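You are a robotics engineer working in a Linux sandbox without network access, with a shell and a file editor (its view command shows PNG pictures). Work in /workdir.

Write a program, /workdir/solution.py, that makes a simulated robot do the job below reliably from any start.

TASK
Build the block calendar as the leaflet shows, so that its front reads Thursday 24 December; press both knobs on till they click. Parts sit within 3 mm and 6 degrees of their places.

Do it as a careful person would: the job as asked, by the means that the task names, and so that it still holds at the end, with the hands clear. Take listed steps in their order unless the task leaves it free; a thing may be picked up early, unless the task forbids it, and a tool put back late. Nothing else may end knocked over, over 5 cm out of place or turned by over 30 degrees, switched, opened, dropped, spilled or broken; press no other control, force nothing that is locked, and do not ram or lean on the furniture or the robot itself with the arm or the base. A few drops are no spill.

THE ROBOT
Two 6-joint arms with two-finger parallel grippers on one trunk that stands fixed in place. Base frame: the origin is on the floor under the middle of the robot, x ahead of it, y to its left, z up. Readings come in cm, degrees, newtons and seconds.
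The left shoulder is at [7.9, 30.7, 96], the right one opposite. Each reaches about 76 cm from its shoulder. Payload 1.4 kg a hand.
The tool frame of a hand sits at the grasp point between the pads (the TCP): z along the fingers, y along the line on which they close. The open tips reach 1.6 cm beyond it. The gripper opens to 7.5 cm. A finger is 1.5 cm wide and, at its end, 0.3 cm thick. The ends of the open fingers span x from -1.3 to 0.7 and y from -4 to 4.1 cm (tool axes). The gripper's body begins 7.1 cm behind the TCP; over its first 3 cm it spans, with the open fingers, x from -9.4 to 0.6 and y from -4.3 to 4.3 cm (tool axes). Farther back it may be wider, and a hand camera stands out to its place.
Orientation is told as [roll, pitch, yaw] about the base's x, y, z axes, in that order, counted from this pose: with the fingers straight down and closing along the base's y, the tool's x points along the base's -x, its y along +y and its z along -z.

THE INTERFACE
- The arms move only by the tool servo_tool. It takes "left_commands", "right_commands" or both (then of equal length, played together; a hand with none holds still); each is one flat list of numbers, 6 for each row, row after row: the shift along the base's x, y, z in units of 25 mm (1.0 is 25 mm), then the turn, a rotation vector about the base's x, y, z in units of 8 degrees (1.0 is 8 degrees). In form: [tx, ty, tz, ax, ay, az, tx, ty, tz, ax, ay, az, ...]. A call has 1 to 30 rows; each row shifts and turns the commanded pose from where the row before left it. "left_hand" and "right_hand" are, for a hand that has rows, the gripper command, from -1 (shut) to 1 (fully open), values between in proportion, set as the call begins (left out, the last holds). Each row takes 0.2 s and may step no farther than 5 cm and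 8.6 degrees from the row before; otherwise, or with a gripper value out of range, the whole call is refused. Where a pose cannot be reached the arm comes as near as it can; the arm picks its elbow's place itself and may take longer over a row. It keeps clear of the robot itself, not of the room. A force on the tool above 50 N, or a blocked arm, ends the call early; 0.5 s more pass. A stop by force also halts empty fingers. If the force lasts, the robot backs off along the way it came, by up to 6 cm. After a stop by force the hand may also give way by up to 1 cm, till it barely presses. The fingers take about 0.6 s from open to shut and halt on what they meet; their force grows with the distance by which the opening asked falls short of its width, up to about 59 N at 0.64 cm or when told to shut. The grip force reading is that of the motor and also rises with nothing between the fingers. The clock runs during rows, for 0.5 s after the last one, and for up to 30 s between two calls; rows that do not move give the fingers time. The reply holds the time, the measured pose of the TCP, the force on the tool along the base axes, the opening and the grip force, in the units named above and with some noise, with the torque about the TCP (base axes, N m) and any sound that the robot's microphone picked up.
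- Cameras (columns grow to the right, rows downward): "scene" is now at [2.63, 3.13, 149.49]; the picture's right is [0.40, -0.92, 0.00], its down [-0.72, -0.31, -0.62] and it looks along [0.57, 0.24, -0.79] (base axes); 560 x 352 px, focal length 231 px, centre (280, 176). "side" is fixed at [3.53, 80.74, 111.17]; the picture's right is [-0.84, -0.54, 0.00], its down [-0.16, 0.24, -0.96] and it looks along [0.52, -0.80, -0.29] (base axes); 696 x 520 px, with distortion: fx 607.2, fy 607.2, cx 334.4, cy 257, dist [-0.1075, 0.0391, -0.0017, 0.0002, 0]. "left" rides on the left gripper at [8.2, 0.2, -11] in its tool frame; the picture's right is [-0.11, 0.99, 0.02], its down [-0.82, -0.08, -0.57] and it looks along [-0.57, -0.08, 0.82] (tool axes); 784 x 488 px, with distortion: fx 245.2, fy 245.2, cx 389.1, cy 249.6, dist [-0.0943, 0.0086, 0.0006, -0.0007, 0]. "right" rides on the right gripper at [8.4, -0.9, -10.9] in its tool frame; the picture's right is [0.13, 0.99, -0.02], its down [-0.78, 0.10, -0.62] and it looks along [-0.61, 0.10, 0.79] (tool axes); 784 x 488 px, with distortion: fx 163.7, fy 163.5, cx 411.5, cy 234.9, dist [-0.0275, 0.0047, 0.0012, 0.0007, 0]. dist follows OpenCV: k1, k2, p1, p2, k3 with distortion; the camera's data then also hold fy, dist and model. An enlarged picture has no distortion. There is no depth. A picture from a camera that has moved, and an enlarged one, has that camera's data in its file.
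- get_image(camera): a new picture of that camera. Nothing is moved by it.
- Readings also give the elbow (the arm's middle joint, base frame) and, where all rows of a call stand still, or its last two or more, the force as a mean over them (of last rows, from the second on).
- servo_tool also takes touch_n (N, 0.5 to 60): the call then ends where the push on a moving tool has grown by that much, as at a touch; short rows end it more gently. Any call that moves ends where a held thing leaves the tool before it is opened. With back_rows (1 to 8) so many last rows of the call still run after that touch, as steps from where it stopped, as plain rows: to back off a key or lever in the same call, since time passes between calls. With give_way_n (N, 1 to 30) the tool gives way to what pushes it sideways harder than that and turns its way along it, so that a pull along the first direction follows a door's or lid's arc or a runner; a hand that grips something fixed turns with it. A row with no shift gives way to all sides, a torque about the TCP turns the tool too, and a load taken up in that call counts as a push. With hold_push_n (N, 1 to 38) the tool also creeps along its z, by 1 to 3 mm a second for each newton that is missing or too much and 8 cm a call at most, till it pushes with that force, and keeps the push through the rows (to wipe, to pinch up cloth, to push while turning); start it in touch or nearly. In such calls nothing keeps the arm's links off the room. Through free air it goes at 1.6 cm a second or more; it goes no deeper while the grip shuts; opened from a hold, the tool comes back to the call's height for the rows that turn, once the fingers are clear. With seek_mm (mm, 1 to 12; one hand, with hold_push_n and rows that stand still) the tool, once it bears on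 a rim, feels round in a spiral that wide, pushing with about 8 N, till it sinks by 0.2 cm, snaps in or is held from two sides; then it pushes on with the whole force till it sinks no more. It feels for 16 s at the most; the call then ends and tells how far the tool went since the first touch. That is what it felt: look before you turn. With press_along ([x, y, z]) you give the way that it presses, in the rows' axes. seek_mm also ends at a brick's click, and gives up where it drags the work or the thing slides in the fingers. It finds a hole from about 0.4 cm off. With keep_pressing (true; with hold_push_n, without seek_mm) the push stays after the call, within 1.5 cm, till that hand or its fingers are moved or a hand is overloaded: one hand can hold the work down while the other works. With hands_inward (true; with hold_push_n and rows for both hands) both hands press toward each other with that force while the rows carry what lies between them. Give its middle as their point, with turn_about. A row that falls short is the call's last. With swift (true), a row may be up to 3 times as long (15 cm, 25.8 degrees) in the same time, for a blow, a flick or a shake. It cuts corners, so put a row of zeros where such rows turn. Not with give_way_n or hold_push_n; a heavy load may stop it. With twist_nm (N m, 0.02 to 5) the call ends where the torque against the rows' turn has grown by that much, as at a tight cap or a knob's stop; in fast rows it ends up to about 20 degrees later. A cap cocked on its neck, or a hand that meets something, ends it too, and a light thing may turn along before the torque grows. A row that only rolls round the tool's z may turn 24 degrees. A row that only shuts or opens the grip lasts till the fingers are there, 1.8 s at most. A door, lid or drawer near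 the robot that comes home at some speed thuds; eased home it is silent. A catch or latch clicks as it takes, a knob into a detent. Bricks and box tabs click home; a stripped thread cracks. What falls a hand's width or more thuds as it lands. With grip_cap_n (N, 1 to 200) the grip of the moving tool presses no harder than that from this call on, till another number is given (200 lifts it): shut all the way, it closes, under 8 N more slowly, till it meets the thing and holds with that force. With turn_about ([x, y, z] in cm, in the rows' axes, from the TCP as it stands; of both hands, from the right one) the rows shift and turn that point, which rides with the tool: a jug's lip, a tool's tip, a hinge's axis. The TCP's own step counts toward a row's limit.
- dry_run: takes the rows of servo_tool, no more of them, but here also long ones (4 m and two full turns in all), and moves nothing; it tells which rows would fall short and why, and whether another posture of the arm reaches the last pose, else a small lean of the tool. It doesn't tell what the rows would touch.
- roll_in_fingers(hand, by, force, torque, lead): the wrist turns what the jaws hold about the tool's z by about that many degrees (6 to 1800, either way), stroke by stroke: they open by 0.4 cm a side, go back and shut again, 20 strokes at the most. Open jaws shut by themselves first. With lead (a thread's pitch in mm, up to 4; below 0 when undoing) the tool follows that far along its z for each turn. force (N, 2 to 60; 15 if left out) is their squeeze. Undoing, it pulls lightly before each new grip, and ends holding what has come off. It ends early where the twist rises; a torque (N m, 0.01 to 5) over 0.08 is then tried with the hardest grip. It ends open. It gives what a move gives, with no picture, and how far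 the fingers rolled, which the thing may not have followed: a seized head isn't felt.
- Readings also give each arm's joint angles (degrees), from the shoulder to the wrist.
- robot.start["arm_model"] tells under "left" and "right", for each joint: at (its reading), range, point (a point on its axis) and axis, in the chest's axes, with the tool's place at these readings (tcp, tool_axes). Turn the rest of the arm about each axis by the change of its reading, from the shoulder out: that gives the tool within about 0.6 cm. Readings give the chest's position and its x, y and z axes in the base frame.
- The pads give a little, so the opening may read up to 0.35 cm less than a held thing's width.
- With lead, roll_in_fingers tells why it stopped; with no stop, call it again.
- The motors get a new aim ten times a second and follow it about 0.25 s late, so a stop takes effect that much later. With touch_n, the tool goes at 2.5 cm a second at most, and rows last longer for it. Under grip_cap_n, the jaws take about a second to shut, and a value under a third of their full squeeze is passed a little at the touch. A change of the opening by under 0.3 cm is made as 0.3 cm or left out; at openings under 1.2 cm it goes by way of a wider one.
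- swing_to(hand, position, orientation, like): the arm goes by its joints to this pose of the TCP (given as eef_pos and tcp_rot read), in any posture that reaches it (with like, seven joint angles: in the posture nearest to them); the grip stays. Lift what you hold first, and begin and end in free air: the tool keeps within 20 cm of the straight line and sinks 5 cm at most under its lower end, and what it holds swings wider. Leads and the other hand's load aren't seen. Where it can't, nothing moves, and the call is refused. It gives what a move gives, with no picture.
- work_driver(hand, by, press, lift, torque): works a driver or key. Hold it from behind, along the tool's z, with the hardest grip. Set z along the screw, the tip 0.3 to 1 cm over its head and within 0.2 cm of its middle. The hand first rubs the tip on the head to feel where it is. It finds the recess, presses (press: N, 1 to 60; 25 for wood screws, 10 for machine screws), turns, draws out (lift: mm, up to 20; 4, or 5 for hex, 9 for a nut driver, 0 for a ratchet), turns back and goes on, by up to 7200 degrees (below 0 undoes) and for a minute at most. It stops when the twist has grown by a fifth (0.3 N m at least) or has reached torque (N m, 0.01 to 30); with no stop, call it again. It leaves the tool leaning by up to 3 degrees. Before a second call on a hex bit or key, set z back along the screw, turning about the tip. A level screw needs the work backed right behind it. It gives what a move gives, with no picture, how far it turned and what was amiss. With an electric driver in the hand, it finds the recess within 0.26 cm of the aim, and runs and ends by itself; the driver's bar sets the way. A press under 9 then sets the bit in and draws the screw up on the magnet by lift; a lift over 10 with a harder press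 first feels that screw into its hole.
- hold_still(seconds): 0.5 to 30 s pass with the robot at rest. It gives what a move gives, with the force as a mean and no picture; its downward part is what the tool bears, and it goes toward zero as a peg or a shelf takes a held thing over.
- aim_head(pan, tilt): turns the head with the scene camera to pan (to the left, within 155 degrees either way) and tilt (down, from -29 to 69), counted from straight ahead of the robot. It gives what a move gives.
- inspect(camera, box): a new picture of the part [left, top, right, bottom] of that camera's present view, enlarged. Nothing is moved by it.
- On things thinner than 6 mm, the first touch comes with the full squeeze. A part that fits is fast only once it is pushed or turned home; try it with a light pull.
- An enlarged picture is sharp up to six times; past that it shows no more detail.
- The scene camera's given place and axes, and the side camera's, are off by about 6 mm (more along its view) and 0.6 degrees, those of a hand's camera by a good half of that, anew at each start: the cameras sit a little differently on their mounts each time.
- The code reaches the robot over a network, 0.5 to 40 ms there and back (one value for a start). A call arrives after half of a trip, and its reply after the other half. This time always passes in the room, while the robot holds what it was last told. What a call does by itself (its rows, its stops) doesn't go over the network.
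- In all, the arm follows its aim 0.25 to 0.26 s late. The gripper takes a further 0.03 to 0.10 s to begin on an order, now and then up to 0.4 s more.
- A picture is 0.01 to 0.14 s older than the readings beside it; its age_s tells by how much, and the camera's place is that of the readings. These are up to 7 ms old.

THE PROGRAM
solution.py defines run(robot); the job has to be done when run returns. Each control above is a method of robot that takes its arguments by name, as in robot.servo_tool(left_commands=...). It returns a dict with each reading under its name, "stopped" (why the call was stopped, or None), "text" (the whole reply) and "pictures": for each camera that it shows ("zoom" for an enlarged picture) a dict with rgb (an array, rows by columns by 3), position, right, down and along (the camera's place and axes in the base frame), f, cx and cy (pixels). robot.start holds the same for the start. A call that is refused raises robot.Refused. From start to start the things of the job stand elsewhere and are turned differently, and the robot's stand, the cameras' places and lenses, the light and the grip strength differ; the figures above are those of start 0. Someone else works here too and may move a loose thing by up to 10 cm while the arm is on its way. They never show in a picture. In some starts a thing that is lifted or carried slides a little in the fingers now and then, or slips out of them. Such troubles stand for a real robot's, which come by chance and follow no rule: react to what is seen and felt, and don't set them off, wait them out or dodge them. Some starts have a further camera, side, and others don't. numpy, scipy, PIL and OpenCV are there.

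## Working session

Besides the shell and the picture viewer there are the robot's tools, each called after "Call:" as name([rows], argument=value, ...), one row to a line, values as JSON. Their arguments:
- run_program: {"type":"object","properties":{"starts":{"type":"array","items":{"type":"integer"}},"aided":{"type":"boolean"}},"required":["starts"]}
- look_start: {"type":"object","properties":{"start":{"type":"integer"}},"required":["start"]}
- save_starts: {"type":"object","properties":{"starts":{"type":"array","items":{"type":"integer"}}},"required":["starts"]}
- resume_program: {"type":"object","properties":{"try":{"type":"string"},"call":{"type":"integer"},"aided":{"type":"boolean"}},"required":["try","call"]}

Start 0 reads:
time_s: 0.0
left_eef_pos: [25.84, 39.18, 95.77]
left_tcp_rot: [0.7, 0.0, 0.2]
left_ft_force: [0.1, -0.7, 0.1]
left_moment: [-0.02, 0.02, 0.02]
left_grip_width: 7.51
left_grasp_force: 0.1
left_joint angles: [-20.3, -2.7, 0.0, 112.3, 70.2, 90.7, -20.1]
left_elbow: [6.71, 30.28, 122.42]
right_eef_pos: [31.5, -34.78, 95.43]
right_tcp_rot: [-0.8, 0.9, -0.3]
right_ft_force: [0.4, 0.2, 0.8]
right_moment: [-0.05, -0.01, -0.01]
right_grip_width: 7.51
right_grasp_force: 0.2
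right_joint angles: [-8.6, 7.6, 0.0, 102.4, 70.7, 90.9, -8.3]
right_elbow: [11.4, -30.8, 122.2]
chest position: [-0.01, 0.01, 95.99]
chest axes: [[1.0, -0.0003, 0.0], [0.0003, 1.0, 0.0], [0.0, 0.0, 1.0]]
head pan, tilt: [23.4, 52.0]
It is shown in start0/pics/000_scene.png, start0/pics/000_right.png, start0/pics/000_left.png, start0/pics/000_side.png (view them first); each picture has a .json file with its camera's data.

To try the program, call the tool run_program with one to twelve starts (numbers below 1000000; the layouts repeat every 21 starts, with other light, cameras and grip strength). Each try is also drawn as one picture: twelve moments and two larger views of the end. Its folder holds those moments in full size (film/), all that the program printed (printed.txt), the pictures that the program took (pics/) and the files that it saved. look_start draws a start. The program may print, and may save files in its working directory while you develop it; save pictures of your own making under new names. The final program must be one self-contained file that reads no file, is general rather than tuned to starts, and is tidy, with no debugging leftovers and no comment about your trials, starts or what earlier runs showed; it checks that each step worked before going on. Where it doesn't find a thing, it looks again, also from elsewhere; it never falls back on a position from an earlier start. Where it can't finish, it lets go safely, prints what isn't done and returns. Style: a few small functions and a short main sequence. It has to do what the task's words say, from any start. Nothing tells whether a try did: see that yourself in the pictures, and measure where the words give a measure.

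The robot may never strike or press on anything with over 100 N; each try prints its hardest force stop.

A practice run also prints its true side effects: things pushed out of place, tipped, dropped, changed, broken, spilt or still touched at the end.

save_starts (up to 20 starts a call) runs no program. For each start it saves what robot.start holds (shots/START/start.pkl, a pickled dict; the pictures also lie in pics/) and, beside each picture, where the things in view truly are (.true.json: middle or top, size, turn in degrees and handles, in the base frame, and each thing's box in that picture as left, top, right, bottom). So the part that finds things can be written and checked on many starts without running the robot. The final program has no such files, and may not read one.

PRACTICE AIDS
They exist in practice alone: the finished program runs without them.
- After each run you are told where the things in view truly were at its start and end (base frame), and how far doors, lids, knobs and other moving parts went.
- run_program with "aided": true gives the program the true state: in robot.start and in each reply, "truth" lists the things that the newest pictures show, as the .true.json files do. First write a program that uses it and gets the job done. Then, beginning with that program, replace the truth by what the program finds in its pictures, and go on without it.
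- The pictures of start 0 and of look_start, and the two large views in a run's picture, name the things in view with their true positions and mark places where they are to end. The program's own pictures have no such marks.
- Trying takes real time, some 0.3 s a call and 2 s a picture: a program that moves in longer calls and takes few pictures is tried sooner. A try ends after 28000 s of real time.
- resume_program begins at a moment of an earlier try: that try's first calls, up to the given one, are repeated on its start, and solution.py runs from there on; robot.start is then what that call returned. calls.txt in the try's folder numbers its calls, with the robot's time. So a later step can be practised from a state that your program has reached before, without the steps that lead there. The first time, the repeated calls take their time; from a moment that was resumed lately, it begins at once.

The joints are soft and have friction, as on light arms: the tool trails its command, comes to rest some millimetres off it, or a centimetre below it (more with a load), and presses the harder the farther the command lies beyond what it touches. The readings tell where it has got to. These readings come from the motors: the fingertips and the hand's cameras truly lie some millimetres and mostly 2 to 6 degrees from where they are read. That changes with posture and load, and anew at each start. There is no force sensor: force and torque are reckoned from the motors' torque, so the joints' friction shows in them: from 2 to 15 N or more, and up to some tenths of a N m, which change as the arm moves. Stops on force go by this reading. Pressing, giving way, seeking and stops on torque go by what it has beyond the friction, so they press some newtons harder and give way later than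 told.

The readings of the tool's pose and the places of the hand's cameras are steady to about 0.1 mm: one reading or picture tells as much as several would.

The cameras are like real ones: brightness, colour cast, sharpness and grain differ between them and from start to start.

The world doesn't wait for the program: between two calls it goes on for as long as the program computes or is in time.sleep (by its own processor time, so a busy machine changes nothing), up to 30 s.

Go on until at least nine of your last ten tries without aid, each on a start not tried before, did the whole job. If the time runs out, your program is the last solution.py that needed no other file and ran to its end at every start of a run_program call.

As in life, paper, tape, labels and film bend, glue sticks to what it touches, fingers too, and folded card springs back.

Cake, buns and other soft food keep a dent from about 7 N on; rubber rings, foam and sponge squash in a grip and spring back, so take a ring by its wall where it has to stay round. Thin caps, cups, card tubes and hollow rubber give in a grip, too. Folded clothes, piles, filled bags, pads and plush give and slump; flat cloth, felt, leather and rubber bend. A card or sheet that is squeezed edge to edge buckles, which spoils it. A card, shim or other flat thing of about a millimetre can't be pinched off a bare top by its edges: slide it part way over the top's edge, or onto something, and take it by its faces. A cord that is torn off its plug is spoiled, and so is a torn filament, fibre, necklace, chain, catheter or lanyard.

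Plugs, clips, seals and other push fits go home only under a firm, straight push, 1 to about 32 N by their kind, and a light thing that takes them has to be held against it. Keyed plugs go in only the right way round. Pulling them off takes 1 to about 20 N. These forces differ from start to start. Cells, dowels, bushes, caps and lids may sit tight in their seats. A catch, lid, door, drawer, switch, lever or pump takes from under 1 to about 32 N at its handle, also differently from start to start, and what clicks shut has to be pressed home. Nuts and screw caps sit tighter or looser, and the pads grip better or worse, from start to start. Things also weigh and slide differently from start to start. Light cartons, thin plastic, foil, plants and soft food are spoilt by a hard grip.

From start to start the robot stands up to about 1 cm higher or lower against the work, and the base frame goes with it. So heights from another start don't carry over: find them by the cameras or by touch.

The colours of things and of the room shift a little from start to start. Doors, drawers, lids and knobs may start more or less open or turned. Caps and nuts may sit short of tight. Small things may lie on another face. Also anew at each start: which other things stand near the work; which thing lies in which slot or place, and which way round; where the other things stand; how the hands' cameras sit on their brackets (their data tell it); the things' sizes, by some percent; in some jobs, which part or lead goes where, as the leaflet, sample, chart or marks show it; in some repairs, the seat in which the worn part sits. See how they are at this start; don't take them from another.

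```bash
cd /workdir; ls -laR . | head -50; cat start0/pics/*.json; nproc; free -g; python3 -c "import cv2, numpy, scipy; print(cv2.__version__, numpy.__version__, scipy.__version__)"
```

```text
.:
total 16
drwxr-xr-x  4 agent agent 4096 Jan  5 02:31 .
drwxr-xr-x 22 root  root  4096 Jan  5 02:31 ..
drwxr-xr-x  2 agent agent 4096 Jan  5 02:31 pics
drwxr-xr-x  3 agent agent 4096 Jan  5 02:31 start0

./pics:
total 8
drwxr-xr-x 2 agent agent 4096 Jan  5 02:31 .
drwxr-xr-x 4 agent agent 4096 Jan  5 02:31 ..

./start0:
total 12
drwxr-xr-x 3 agent agent 4096 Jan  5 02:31 .
drwxr-xr-x 4 agent agent 4096 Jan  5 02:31 ..
drwxr-xr-x 2 agent agent 4096 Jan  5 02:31 pics

./start0/pics:
total 1772
drwxr-xr-x 2 agent agent   4096 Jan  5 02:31 .
drwxr-xr-x 3 agent agent   4096 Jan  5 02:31 ..
-rw-r--r-- 1 agent agent    276 Jan  1  1970 000_left.json
-rw-r--r-- 1 agent agent 451183 Jan  1  1970 000_left.png
-rw-r--r-- 1 agent agent    275 Jan  1  1970 000_right.json
-rw-r--r-- 1 agent agent 592492 Jan  1  1970 000_right.png
-rw-r--r-- 1 agent agent    193 Jan  1  1970 000_scene.json
-rw-r--r-- 1 agent agent 308506 Jan  1  1970 000_scene.png
-rw-r--r-- 1 agent agent    273 Jan  1  1970 000_side.json
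-rw-r--r-- 1 agent agent 427206 Jan  1  1970 000_side.png
{"position": [17.56, 39.41, 106.64], "right": [0.1096, 0.9939, -0.0028], "down": [0.816, -0.0883, 0.5712], "along": [0.5675, -0.0648, -0.8208], "f": 245.2, "cx": 389.1, "cy": 249.6, "fy": 245.2, "dist": [-0.0943, 0.0086, 0.0006, -0.0007, 0], "model": "radial", "age_s": 0.032}{"position": [23.27, -35.59, 106.47], "right": [-0.1293, 0.9916, 0.0042], "down": [0.7912, 0.1006, 0.6034], "along": [0.5978, 0.0813, -0.7975], "f": 163.7, "cx": 411.5, "cy": 234.9, "fy": 163.5, "dist": [-0.0275, 0.0047, 0.0012, 0.0007, 0], "model": "radial", "age_s": 0.049}{"position": [2.63, 3.13, 149.49], "right": [0.3976, -0.9176, 0.0], "down": [-0.7228, -0.3132, -0.616], "along": [0.5652, 0.2449, -0.7877], "f": 231.2, "cx": 280.0, "cy": 176.0, "age_s": 0.053}{"position": [3.53, 80.74, 111.17], "right": [-0.8392, -0.5439, 0.0], "down": [-0.1562, 0.2409, -0.9579], "along": [0.521, -0.8038, -0.2871], "f": 607.2, "cx": 334.4, "cy": 257.0, "fy": 607.2, "dist": [-0.1075, 0.0391, -0.0017, 0.0002, 0], "model": "radial", "age_s": 0.08}2
               total        used        free      shared  buff/cache   available
Mem:               3           0           3           0           0           3
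Swap:              0           0           0
4.12.0 2.3.5 1.16.1
```

View /workdir/start0/pics/000_scene.png

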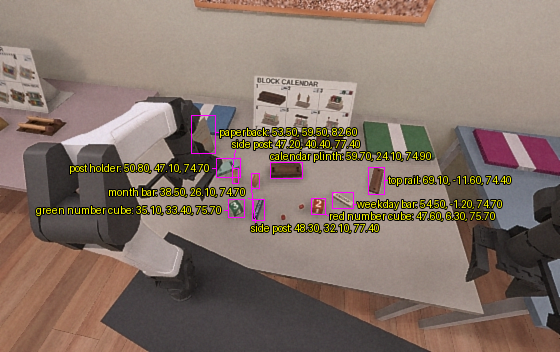

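View /workdir/start0/pics/000_right.png

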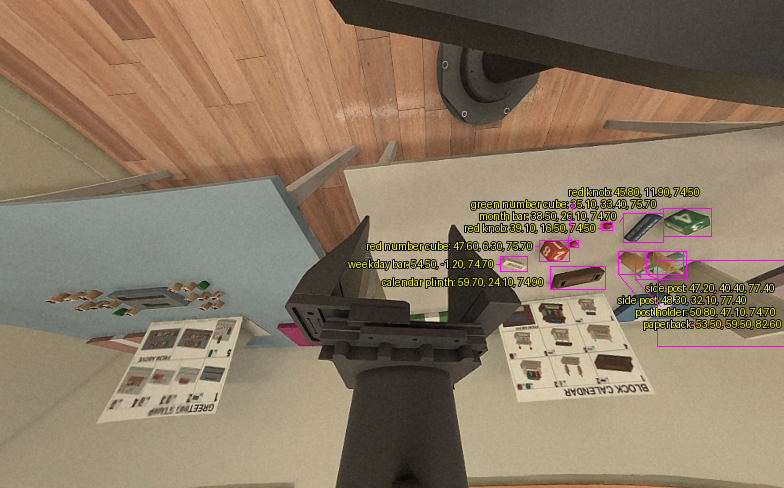

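View /workdir/start0/pics/000_left.png

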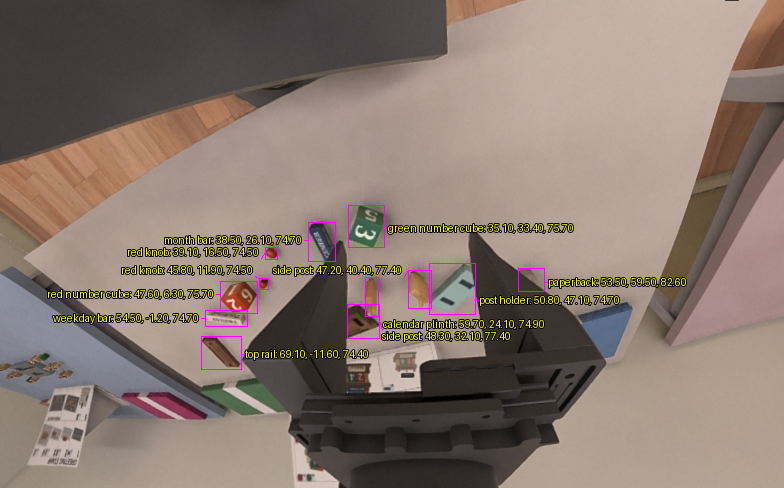

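View /workdir/start0/pics/000_side.png

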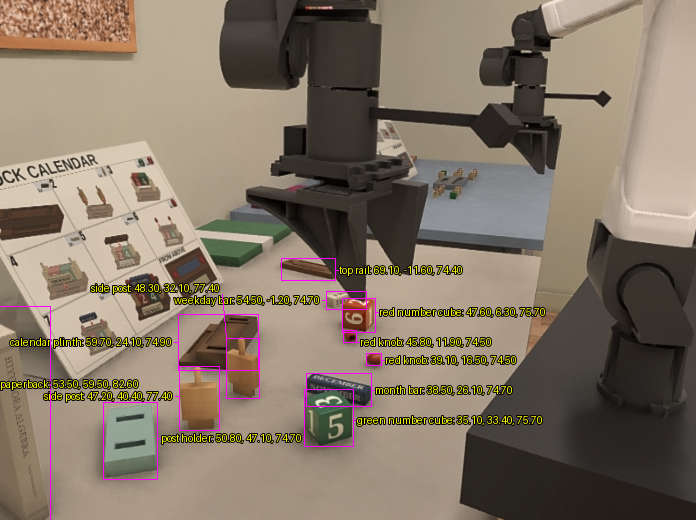

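Call:
save_starts(starts=[0,1,2,3,4,5,6,7,8,9,10,11,12,13,14,15,16,17,18,19])

```text
shots/0: start.pkl, pics/000_scene.true.json, pics/000_right.true.json, pics/000_left.true.json, pics/000_side.true.json
shots/1: start.pkl, 
shots/2: start.pkl, 
shots/3: start.pkl, pics/000_scene.true.json, pics/000_right.true.json, pics/000_left.true.json, pics/000_side.true.json
shots/4: start.pkl, 
shots/5: start.pkl, pics/000_scene.true.json, pics/000_right.true.json, pics/000_left.true.json, pics/000_side.true.json
shots/6: start.pkl, pics/000_scene.true.json, pics/000_right.true.json, pics/000_left.true.json, pics/000_side.true.json
shots/7: start.pkl, pics/000_scene.true.json, pics/000_right.true.json, pics/000_left.true.json, pics/000_side.true.json
shots/8: start.pkl, pics/000_scene.true.json, pics/000_right.true.json, pics/000_left.true.json, pics/000_side.true.json
shots/9: start.pkl, 
shots/10: start.pkl, pics/000_scene.true.json, pics/000_right.true.json, pics/000_left.true.json, pics/000_side.true.json
shots/11: start.pkl, 
shots/12: start.pkl, pics/000_scene.true.json, pics/000_right.true.json, pics/000_left.true.json, pics/000_side.true.json
shots/13: start.pkl, 
shots/14: start.pkl, pics/000_scene.true.json, pics/000_right.true.json, pics/000_left.true.json, pics/000_side.true.json
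shots/15: start.pkl, pics/000_scene.true.json, pics/000_right.true.json, pics/000_left.true.json, pics/000_side.true.json
shots/16: start.pkl, pics/000_scene.true.json, pics/000_right.true.json, pics/000_left.true.json, pics/000_side.true.json
shots/17: start.pkl, pics/000_scene.true.json, pics/000_right.true.json, pics/000_left.true.json, pics/000_side.true.json
shots/18: start.pkl, pics/000_scene.true.json, pics/000_right.true.json, pics/000_left.true.json, pics/000_side.true.json
shots/19: start.pkl, pics/000_scene.true.json, pics/000_right.true.json, pics/000_left.true.json, pics/000_side.true.json
```

```bash
cd /workdir; cat > solution.py <<'E'
import numpy as np, pickle
from PIL import Image
def run(robot):
    s = robot.start
    print({k:(v if k not in('pictures',) else list(v)) for k,v in s.items()})
    print([m for m in dir(robot) if not m.startswith('__')])
    for i,(cam,box) in enumerate([('scene',[245,70,365,150]),('scene',[250,85,305,120]),('scene',[300,85,360,120]),('scene',[250,110,305,150]),('scene',[300,110,360,150]),('scene',[205,150,300,225]),('scene',[260,150,320,190]),('scene',[295,160,390,225]),('side',[0,140,240,380]),('side',[160,300,280,440])]):
        r = robot.inspect(camera=cam, box=box)
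        z = r['pictures']['zoom']
        print(r['text'], {k:v for k,v in z.items() if k!='rgb'}, z['rgb'].shape)
E
```

```text
(no output)
```

Call:
run_program(starts=[0], aided=true)

```text
start 0: the program ran to its end; ended at 0 s after 10 calls; force stops 0; side effects: none; picture: runs/002_start0/film.png
truly, at the start (base frame, cm): calendar plinth middle [59.7, 24.1, 74.9], turned 115.0 degrees; red number cube middle [47.6, 6.3, 75.7], turned -80.0 degrees; green number cube middle [35.1, 33.4, 75.7], turned -30.0 degrees; weekday bar middle [54.5, -1.2, 74.7], turned -104.0 degrees; month bar middle [38.5, 26.1, 74.7], turned -172.0 degrees; side post middle [47.2, 40.4, 77.4], turned 130.0 degrees; side post middle [48.3, 32.1, 77.4], turned -88.0 degrees; top rail middle [69.1, -11.6, 74.4], turned 179.0 degrees; red knob middle [39.1, 16.5, 74.5], turned 24.0 degrees; red knob middle [45.8, 11.9, 74.5], turned -38.0 degrees; post holder middle [50.8, 47.1, 74.7], turned -39.0 degrees; paperback middle [53.5, 59.5, 82.6], turned -92.0 degrees
truly, at the end (base frame, cm): calendar plinth middle [59.7, 24.1, 74.9], turned 115.0 degrees; red number cube middle [47.6, 6.3, 75.7], turned -80.0 degrees; green number cube middle [35.1, 33.4, 75.7], turned -30.0 degrees; weekday bar middle [54.5, -1.2, 74.7], turned -104.0 degrees; month bar middle [38.5, 26.1, 74.7], turned -172.0 degrees; side post middle [47.2, 40.4, 77.4], turned 130.0 degrees; side post middle [48.3, 32.1, 77.4], turned -88.0 degrees; top rail middle [69.1, -11.6, 74.4], turned 179.0 degrees; red knob middle [39.1, 16.5, 74.5], turned 24.0 degrees; red knob middle [45.8, 11.9, 74.5], turned -38.0 degrees; post holder middle [50.8, 47.1, 74.7], turned -39.0 degrees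; paperback middle [53.5, 59.5, 82.6], turned -92.0 degrees
227, -0.3134, -0.616 ]), 'along': array([ 0.5652,  0.2451, -0.7877]), 'f': 2325.4, 'cx': 305.1, 'cy': 915.2, 'age_s': 0.037} (352, 560, 3)
9.33 times; it has an f, cx and cy of its own {'position': array([  2.62,   3.13, 149.49]), 'right': array([ 0.3978, -0.9175,  0.    ]), 'down': array([-0.7227, -0.3134, -0.616 ]), 'along': array([ 0.5652,  0.2451, -0.7877]), 'f': 2158.1, 'cx': -186.7, 'cy': 862.0, 'age_s': 0.047} (352, 560, 3)
8.80 times; it has an f, cx and cy of its own {'position': array([  2.62,   3.13, 149.49]), 'right': array([ 0.3978, -0.9175,  0.    ]), 'down': array([-0.7227, -0.3134, -0.616 ]), 'along': array([ 0.5652,  0.2451, -0.7877]), 'f': 2034.8, 'cx': 302.0, 'cy': 580.8, 'age_s': 0.023} (352, 560, 3)
8.80 times; it has an f, cx and cy of its own {'position': array([  2.62,   3.13, 149.49]), 'right': array([ 0.3978, -0.9175,  0.    ]), 'down': array([-0.7227, -0.3134, -0.616 ]), 'along': array([ 0.5652,  0.2451, -0.7877]), 'f': 2034.8, 'cx': -160.0, 'cy': 580.8, 'age_s': 0.033} (352, 560, 3)
4.69 times; it has an f, cx and cy of its own {'position': array([  2.62,   3.13, 149.49]), 'right': array([ 0.3978, -0.9175,  0.    ]), 'down': array([-0.7227, -0.3134, -0.616 ]), 'along': array([ 0.5652,  0.2451, -0.7877]), 'f': 1085.2, 'cx': 409.1, 'cy': 122.0, 'age_s': 0.033} (352, 560, 3)
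8.80 times; it has an f, cx and cy of its own {'position': array([  2.62,   3.13, 149.49]), 'right': array([ 0.3979, -0.9174,  0.    ]), 'down': array([-0.7227, -0.3134, -0.616 ]), 'along': array([ 0.5652,  0.2451, -0.7877]), 'f': 2034.8, 'cx': 192.0, 'cy': 228.8, 'age_s': 0.043} (352, 560, 3)
5.42 times; it has an f, cx and cy of its own {'position': array([  2.62,   3.13, 149.49]), 'right': array([ 0.3979, -0.9174,  0.    ]), 'down': array([-0.7227, -0.3134, -0.616 ]), 'along': array([ 0.5652,  0.2451, -0.7877]), 'f': 1252.2, 'cx': -58.5, 'cy': 86.6, 'age_s': 0.02} (352, 560, 3)
2.08 times; it has an f, cx and cy of its own {'position': array([  3.53,  80.74, 111.17]), 'right': array([-0.8392, -0.5439,  0.    ]), 'down': array([-0.1562,  0.2409, -0.9579]), 'along': array([ 0.521 , -0.8038, -0.2871]), 'f': 1263.8, 'cx': 801.3, 'cy': 251.0, 'age_s': 0.057} (517, 696, 3)
3.60 times; it has an f, cx and cy of its own {'position': array([  3.53,  80.74, 111.17]), 'right': array([-0.8392, -0.5439,  0.    ]), 'down': array([-0.1562,  0.2409, -0.9579]), 'along': array([ 0.521 , -0.8038, -0.2871]), 'f': 2185.9, 'cx': 766.1, 'cy': -155.3, 'age_s': 0.067} (517, 696, 3)
```

```bash
cd /workdir; ls -R runs | head -50; head -c 9000 runs/002_start0/printed.txt; echo; cat shots/0/pics/000_scene.true.json; ls shots/1 shots/1/pics
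```

```text
runs:
002_start0

runs/002_start0:
calls.txt
film
film.png
pics
printed.txt
solution.py

runs/002_start0/film:
00_0s.png
01_0s.png
02_0s.png
03_0s.png
04_0s.png
05_0s.png
06_0s.png
07_0s.png
08_0s.png
09_0s.png
10_0s.png
11_0s.png

runs/002_start0/pics:
000_left.json
000_left.png
000_right.json
000_right.png
000_scene.json
000_scene.png
000_side.json
000_side.png
001_zoom.json
001_zoom.png
002_zoom.json
002_zoom.png
003_zoom.json
003_zoom.png
004_zoom.json
004_zoom.png
005_zoom.json
005_zoom.png
006_zoom.json
006_zoom.png
007_zoom.json
007_zoom.png
008_zoom.json
008_zoom.png
{'stopped': None, 'text': 'time_s: 0.0\nleft_eef_pos: [25.84, 39.18, 95.77]\nleft_tcp_rot: [0.7, 0.0, 0.2]\nleft_ft_force: [0.1, -0.7, 0.1]\nleft_moment: [-0.02, 0.02, 0.02]\nleft_grip_width: 7.51\nleft_grasp_force: 0.1\nleft_joint angles: [-20.3, -2.7, 0.0, 112.3, 70.2, 90.7, -20.1]\nleft_elbow: [6.71, 30.28, 122.42]\nright_eef_pos: [31.5, -34.78, 95.43]\nright_tcp_rot: [-0.8, 0.9, -0.3]\nright_ft_force: [0.4, 0.2, 0.8]\nright_moment: [-0.05, -0.01, -0.01]\nright_grip_width: 7.51\nright_grasp_force: 0.2\nright_joint angles: [-8.6, 7.6, 0.0, 102.4, 70.7, 90.9, -8.3]\nright_elbow: [11.4, -30.8, 122.2]\nchest position: [-0.01, 0.01, 95.99]\nchest axes: [[1.0, -0.0003, 0.0], [0.0003, 1.0, 0.0], [0.0, 0.0, 1.0]]\nhead pan, tilt: [23.4, 52.0]', 'time_s': 0.0, 'left_eef_pos': [25.84, 39.18, 95.77], 'left_tcp_rot': [0.7, 0.0, 0.2], 'left_ft_force': [0.1, -0.7, 0.1], 'left_moment': [-0.02, 0.02, 0.02], 'left_grip_width': 7.51, 'left_grasp_force': 0.1, 'left_joint angles': [-20.3, -2.7, 0.0, 112.3, 70.2, 90.7, -20.1], 'left_elbow': [6.71, 30.28, 122.42], 'right_eef_pos': [31.5, -34.78, 95.43], 'right_tcp_rot': [-0.8, 0.9, -0.3], 'right_ft_force': [0.4, 0.2, 0.8], 'right_moment': [-0.05, -0.01, -0.01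], 'right_grip_width': 7.51, 'right_grasp_force': 0.2, 'right_joint angles': [-8.6, 7.6, 0.0, 102.4, 70.7, 90.9, -8.3], 'right_elbow': [11.4, -30.8, 122.2], 'chest position': [-0.01, 0.01, 95.99], 'chest axes': [[1.0, -0.0003, 0.0], [0.0003, 1.0, 0.0], [0.0, 0.0, 1.0]], 'head pan, tilt': [23.4, 52.0], 'truth': [{'name': 'calendar plinth', 'centre': [59.7, 24.1, 74.9], 'size': [13.0, 7.5, 2.4], 'yaw': 115.0, 'tilt': 0, 'foot_top_z': [73.7, 76.1]}, {'name': 'red number cube', 'centre': [47.6, 6.3, 75.7], 'size': [3.9, 3.9, 3.9], 'yaw': -80.0, 'tilt': 90, 'foot_top_z': [73.7, 77.6]}, {'name': 'green number cube', 'centre': [35.1, 33.4, 75.7], 'size': [3.9, 3.9, 3.9], 'yaw': -30.0, 'tilt': 0, 'foot_top_z': [73.7, 77.6]}, {'name': 'weekday bar', 'centre': [54.5, -1.2, 74.7], 'size': [7.8, 1.9, 1.9], 'yaw': -104.0, 'tilt': 0, 'foot_top_z': [73.7, 75.6]}, {'name': 'month bar', 'centre': [38.5, 26.1, 74.7], 'size': [7.8, 1.9, 1.9], 'yaw': -172.0, 'tilt': 90, 'foot_top_z': [73.7, 75.6]}, {'name': 'side post', 'centre': [47.2, 40.4, 77.4], 'size': [1.3, 3.9, 7.3], 'yaw': 130.0, 'tilt': 0, 'foot_top_z': [73.7, 81.1]}, {'name': 'side post', 'centre': [48.3, 32.1, 77.4], 'size': [1.3, 3.9, 7.3], 'yaw': -88.0, 'tilt': 0, 'foot_top_z': [73.7, 81.1]}, {'name': 'top rail', 'centre': [69.1, -11.6, 74.4], 'size': [12.6, 3.9, 1.3], 'yaw': 179.0, 'tilt': 0, 'foot_top_z': [73.7, 75.1]}, {'name': 'red knob', 'centre': [39.1, 16.5, 74.5], 'size': [1.6, 1.6, 1.9], 'yaw': 24.0, 'tilt': 90, 'foot_top_z': [73.7, 75.3]}, {'name': 'red knob', 'centre': [45.8, 11.9, 74.5], 'size': [1.6, 1.6, 1.9], 'yaw': -38.0, 'tilt': 90, 'foot_top_z': [73.7, 75.3]}, {'name': 'post holder', 'centre': [50.8, 47.1, 74.7], 'size': [10.2, 4.8, 1.9], 'yaw': -39.0, 'tilt': 0, 'foot_top_z': [73.7, 75.6]}, {'name': 'paperback',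 'centre': [53.5, 59.5, 82.6], 'size': [2.2, 11.2, 17.8], 'yaw': -92.0, 'tilt': 0, 'foot_top_z': [73.7, 91.5]}], 'pictures': ['scene', 'right', 'left', 'side'], 'arm_model': {'left': {'at': [-20.3, -2.71, 0.0, 112.31, 70.19, 90.72, -20.08], 'range': [[-148.0, 173.0], [-88.0, 118.0], [0.0, 0.0], [2.0, 175.0], [-88.0, 88.0], [2.0, 178.0], [-118.0, 118.0]], 'point': [[6.0, 30.0, -4.09], [7.88, 30.69, 0.0], [7.88, 30.69, 0.0], [6.7, 30.26, 26.37], [30.24, 38.96, 23.81], [33.97, 40.34, 16.42], [30.26, 39.02, 12.88]], 'axis': [[0.0, 0.0, -1.0], [-0.3469, 0.9379, 0.0], [0.0, 0.0, 0.0], [-0.3469, 0.9379, 0.0], [-0.3469, 0.9379, 0.0], [0.9379, 0.3469, 0.0037], [0.0008, -0.013, 0.9999]], 'slides': [False, False, False, False, False, False, False], 'tcp': [25.85, 39.18, -0.22], 'tool_axes': [[-1.0, -0.0038, 0.0008], [-0.0038, 0.9999, 0.0131], [-0.0008, 0.013, -0.9999]]}, 'right': {'at': [-8.63, 7.65, 0.0, 102.42, 70.67, 90.88, -8.3], 'range': [[-148.0, 173.0], [-88.0, 118.0], [0.0, 0.0], [2.0, 175.0], [-88.0, 88.0], [2.0, 178.0], [-118.0, 118.0]], 'point': [[6.0, -30.0, -4.09], [7.98, -30.3, 0.0], [7.98, -30.3, 0.0], [11.45, -30.82, 26.17], [36.24, -34.59, 23.39], [40.05, -35.17, 15.94], [36.09, -34.62, 12.46]], 'axis': [[0.0, 0.0, 1.0], [0.15, 0.9887, 0.0], [0.0, 0.0, 0.0], [0.15, 0.9887, 0.0], [0.15, 0.9887, 0.0], [-0.9886, 0.15, 0.0128], [-0.015, -0.0133, -0.9998]], 'slides': [False, False, False, False, False, False, False], 'tcp': [31.5, -34.77, -0.57], 'tool_axes': [[-0.9999, 0.0057, 0.0149], [0.0055, 0.9999, -0.0134], [-0.015, -0.0133, -0.9998]]}}}
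['Refused', '_answer', '_n', 'start']
4.40 times; it has an f, cx and cy of its own {'position': array([  2.63,   3.13, 149.49]), 'right': array([ 0.3978, -0.9175,  0.    ]), 'down': array([-0.7227, -0.3134, -0.616 ]), 'along': array([ 0.5652,  0.2451, -0.7877]), 'f': 1017.4, 'cx': 170.0, 'cy': 466.4, 'age_s': 0.037} (352, 560, 3)
10.06 times; it has an f, cx and cy of its own {'position': array([  2.63,   3.13, 149.49]), 'right': array([ 0.3978, -0.9175,  0.    ]), 'down': array([-0.7227, -0.3134, -0.616 ]), 'along': array([ 0.5652,  0.2451, -0.7877]), 'f': 2325.4, 'cx': 305.1, 'cy': 915.2, 'age_s': 0.037} (352, 560, 3)
9.33 times; it has an f, cx and cy of its own {'position': array([  2.62,   3.13, 149.49]), 'right': array([ 0.3978, -0.9175,  0.    ]), 'down': array([-0.7227, -0.3134, -0.616 ]), 'along': array([ 0.5652,  0.2451, -0.7877]), 'f': 2158.1, 'cx': -186.7, 'cy': 862.0, 'age_s': 0.047} (352, 560, 3)
8.80 times; it has an f, cx and cy of its own {'position': array([  2.62,   3.13, 149.49]), 'right': array([ 0.3978, -0.9175,  0.    ]), 'down': array([-0.7227, -0.3134, -0.616 ]), 'along': array([ 0.5652,  0.2451, -0.7877]), 'f': 2034.8, 'cx': 302.0, 'cy': 580.8, 'age_s': 0.023} (352, 560, 3)
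8.80 times; it has an f, cx and cy of its own {'position': array([  2.62,   3.13, 149.49]), 'right': array([ 0.3978, -0.9175,  0.    ]), 'down': array([-0.7227, -0.3134, -0.616 ]), 'along': array([ 0.5652,  0.2451, -0.7877]), 'f': 2034.8, 'cx': -160.0, 'cy': 580.8, 'age_s': 0.033} (352, 560, 3)
4.69 times; it has an f, cx and cy of its own {'position': array([  2.62,   3.13, 149.49]), 'right': array([ 0.3978, -0.9175,  0.    ]), 'down': array([-0.7227, -0.3134, -0.616 ]), 'along': array([ 0.5652,  0.2451, -0.7877]), 'f': 1085.2, 'cx': 409.1, 'cy': 122.0, 'age_s': 0.033} (352, 560, 3)
8.80 times; it has an f, cx and cy of its own {'position': array([  2.62,   3.13, 149.49]), 'right': array([ 0.3979, -0.9174,  0.    ]), 'down': array([-0.7227, -0.3134, -0.616 ]), 'along': array([ 0.5652,  0.2451, -0.7877]), 'f': 2034.8, 'cx': 192.0, 'cy': 228.8, 'age_s': 0.043} (352, 560, 3)
5.42 times; it has an f, cx and cy of its own {'position': array([  2.62,   3.13, 149.49]), 'right': array([ 0.3979, -0.9174,  0.    ]), 'down': array([-0.7227, -0.3134, -0.616 ]), 'along': array([ 0.5652,  0.2451, -0.7877]), 'f': 1252.2, 'cx': -58.5, 'cy': 86.6, 'age_s': 0.02} (352, 560, 3)
2.08 times; it has an f, cx and cy of its own {'position': array([  3.53,  80.74, 111.17]), 'right': array([-0.8392, -0.5439,  0.    ]), 'down': array([-0.1562,  0.2409, -0.9579]), 'along': array([ 0.521 , -0.8038, -0.2871]), 'f': 1263.8, 'cx': 801.3, 'cy': 251.0, 'age_s': 0.057} (517, 696, 3)
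3.60 times; it has an f, cx and cy of its own {'position': array([  3.53,  80.74, 111.17]), 'right': array([-0.8392, -0.5439,  0.    ]), 'down': array([-0.1562,  0.2409, -0.9579]), 'along': array([ 0.521 , -0.8038, -0.2871]), 'f': 2185.9, 'cx': 766.1, 'cy': -155.3, 'age_s': 0.067} (517, 696, 3)

{"time_s": 0.0, "things": [{"name": "calendar plinth", "centre": [59.7, 24.1, 74.9], "size": [13.0, 7.5, 2.4], "yaw": 115.0, "tilt": 0, "foot_top_z": [73.7, 76.1], "box": [270, 162, 302, 178]}, {"name": "red number cube", "centre": [47.6, 6.3, 75.7], "size": [3.9, 3.9, 3.9], "yaw": -80.0, "tilt": 90, "foot_top_z": [73.7, 77.6], "box": [311, 198, 325, 214]}, {"name": "green number cube", "centre": [35.1, 33.4, 75.7], "size": [3.9, 3.9, 3.9], "yaw": -30.0, "tilt": 0, "foot_top_z": [73.7, 77.6], "box": [228, 199, 244, 217]}, {"name": "weekday bar", "centre": [54.5, -1.2, 74.7], "size": [7.8, 1.9, 1.9], "yaw": -104.0, "tilt": 0, "foot_top_z": [73.7, 75.6], "box": [332, 192, 353, 208]}, {"name": "month bar", "centre": [38.5, 26.1, 74.7], "size": [7.8, 1.9, 1.9], "yaw": -172.0, "tilt": 90, "foot_top_z": [73.7, 75.6], "box": [252, 199, 264, 220]}, {"name": "side post", "centre": [47.2, 40.4, 77.4], "size": [1.3, 3.9, 7.3], "yaw": 130.0, "tilt": 0, "foot_top_z": [73.7, 81.1], "box": [232, 168, 238, 183]}, {"name": "side post", "centre": [48.3, 32.1, 77.4], "size": [1.3, 3.9, 7.3], "yaw": -88.0, "tilt": 0, "foot_top_z": [73.7, 81.1], "box": [251, 173, 259, 188]}, {"name": "top rail", "centre": [69.1, -11.6, 74.4], "size": [12.6, 3.9, 1.3], "yaw": 179.0, "tilt": 0, "foot_top_z": [73.7, 75.1], "box": [368, 167, 384, 194]}, {"name": "red knob", "centre": [39.1, 16.5, 74.5], "size": [1.6, 1.6, 1.9], "yaw": 24.0, "tilt": 90, "foot_top_z": [73.7, 75.3]}, {"name": "red knob", "centre": [45.8, 11.9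, 74.5], "size": [1.6, 1.6, 1.9], "yaw": -38.0, "tilt": 90, "foot_top_z": [73.7, 75.3]}, {"name": "post holder", "centre": [50.8, 47.1, 74.7], "size": [10.2, 4.8, 1.9], "yaw": -39.0, "tilt": 0, "foot_top_z": [73.7, 75.6], "box": [216, 158, 240, 177]}, {"name": "paperback", "centre": [53.5, 59.5, 82.6], "size": [2.2, 11.2, 17.8], "yaw": -92.0, "tilt": 0, "foot_top_z": [73.7, 91.5], "box": [191, 115, 215, 153]}]}shots/1:
pics
start.pkl

shots/1/pics:
000_left.json
000_left.png
000_right.json
000_right.png
000_scene.json
000_scene.png
000_side.json
000_side.png
```

View /workdir/runs/002_start0/film.png

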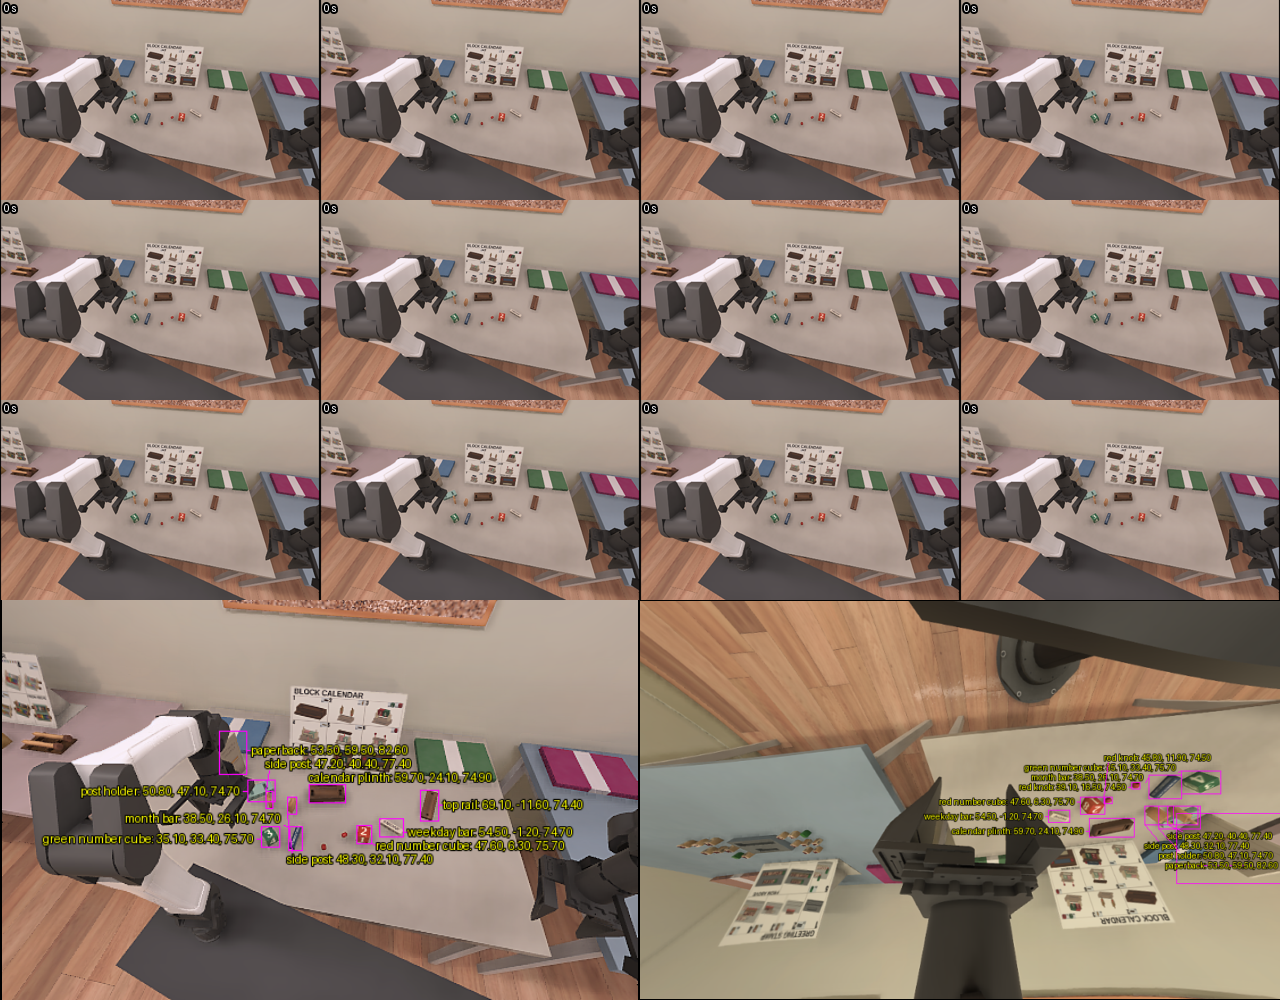

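```bash
cd /workdir; mkdir -p tmp; cat > mont.py <<'E'
import sys, cv2, numpy as np
def mont(ims, cols, scale=1.0, labels=None):
    ims=[cv2.resize(i,None,fx=scale,fy=scale,interpolation=cv2.INTER_AREA if scale<1 else cv2.INTER_CUBIC) if scale!=1 else i for i in ims]
    h=max(i.shape[0] for i in ims); w=max(i.shape[1] for i in ims)
    rows=(len(ims)+cols-1)//cols
    out=np.zeros((rows*h,cols*w,3),np.uint8)
    for k,i in enumerate(ims):
        y,x=(k//cols)*h,(k%cols)*w
        out[y:y+i.shape[0],x:x+i.shape[1]]=i
        if labels: cv2.putText(out,str(labels[k]),(x+3,y+14),0,0.5,(0,255,255),1,cv2.LINE_AA)
    return out
if __name__=='__main__':
    out,cols,scale=sys.argv[1],int(sys.argv[2]),float(sys.argv[3])
    fs=sys.argv[4:]
    cv2.imwrite(out,mont([cv2.imread(f) for f in fs],cols,scale,['/'.join(f.split('/')[-3::2])[-28:] for f in fs]))
E
python3 mont.py tmp/a.png 2 1.4 runs/002_start0/pics/00[2-5]_zoom.png;  python3 mont.py tmp/b.png 2 1.2 runs/002_start0/pics/00[16789]_zoom.png runs/002_start0/pics/010_zoom.png; python3 mont.py tmp/c.png 3 1 shots/{0..11}/pics/000_scene.png; python3 mont.py tmp/d.png 3 1 shots/{12..19}/pics/000_scene.png
```

```text
(no output)
```

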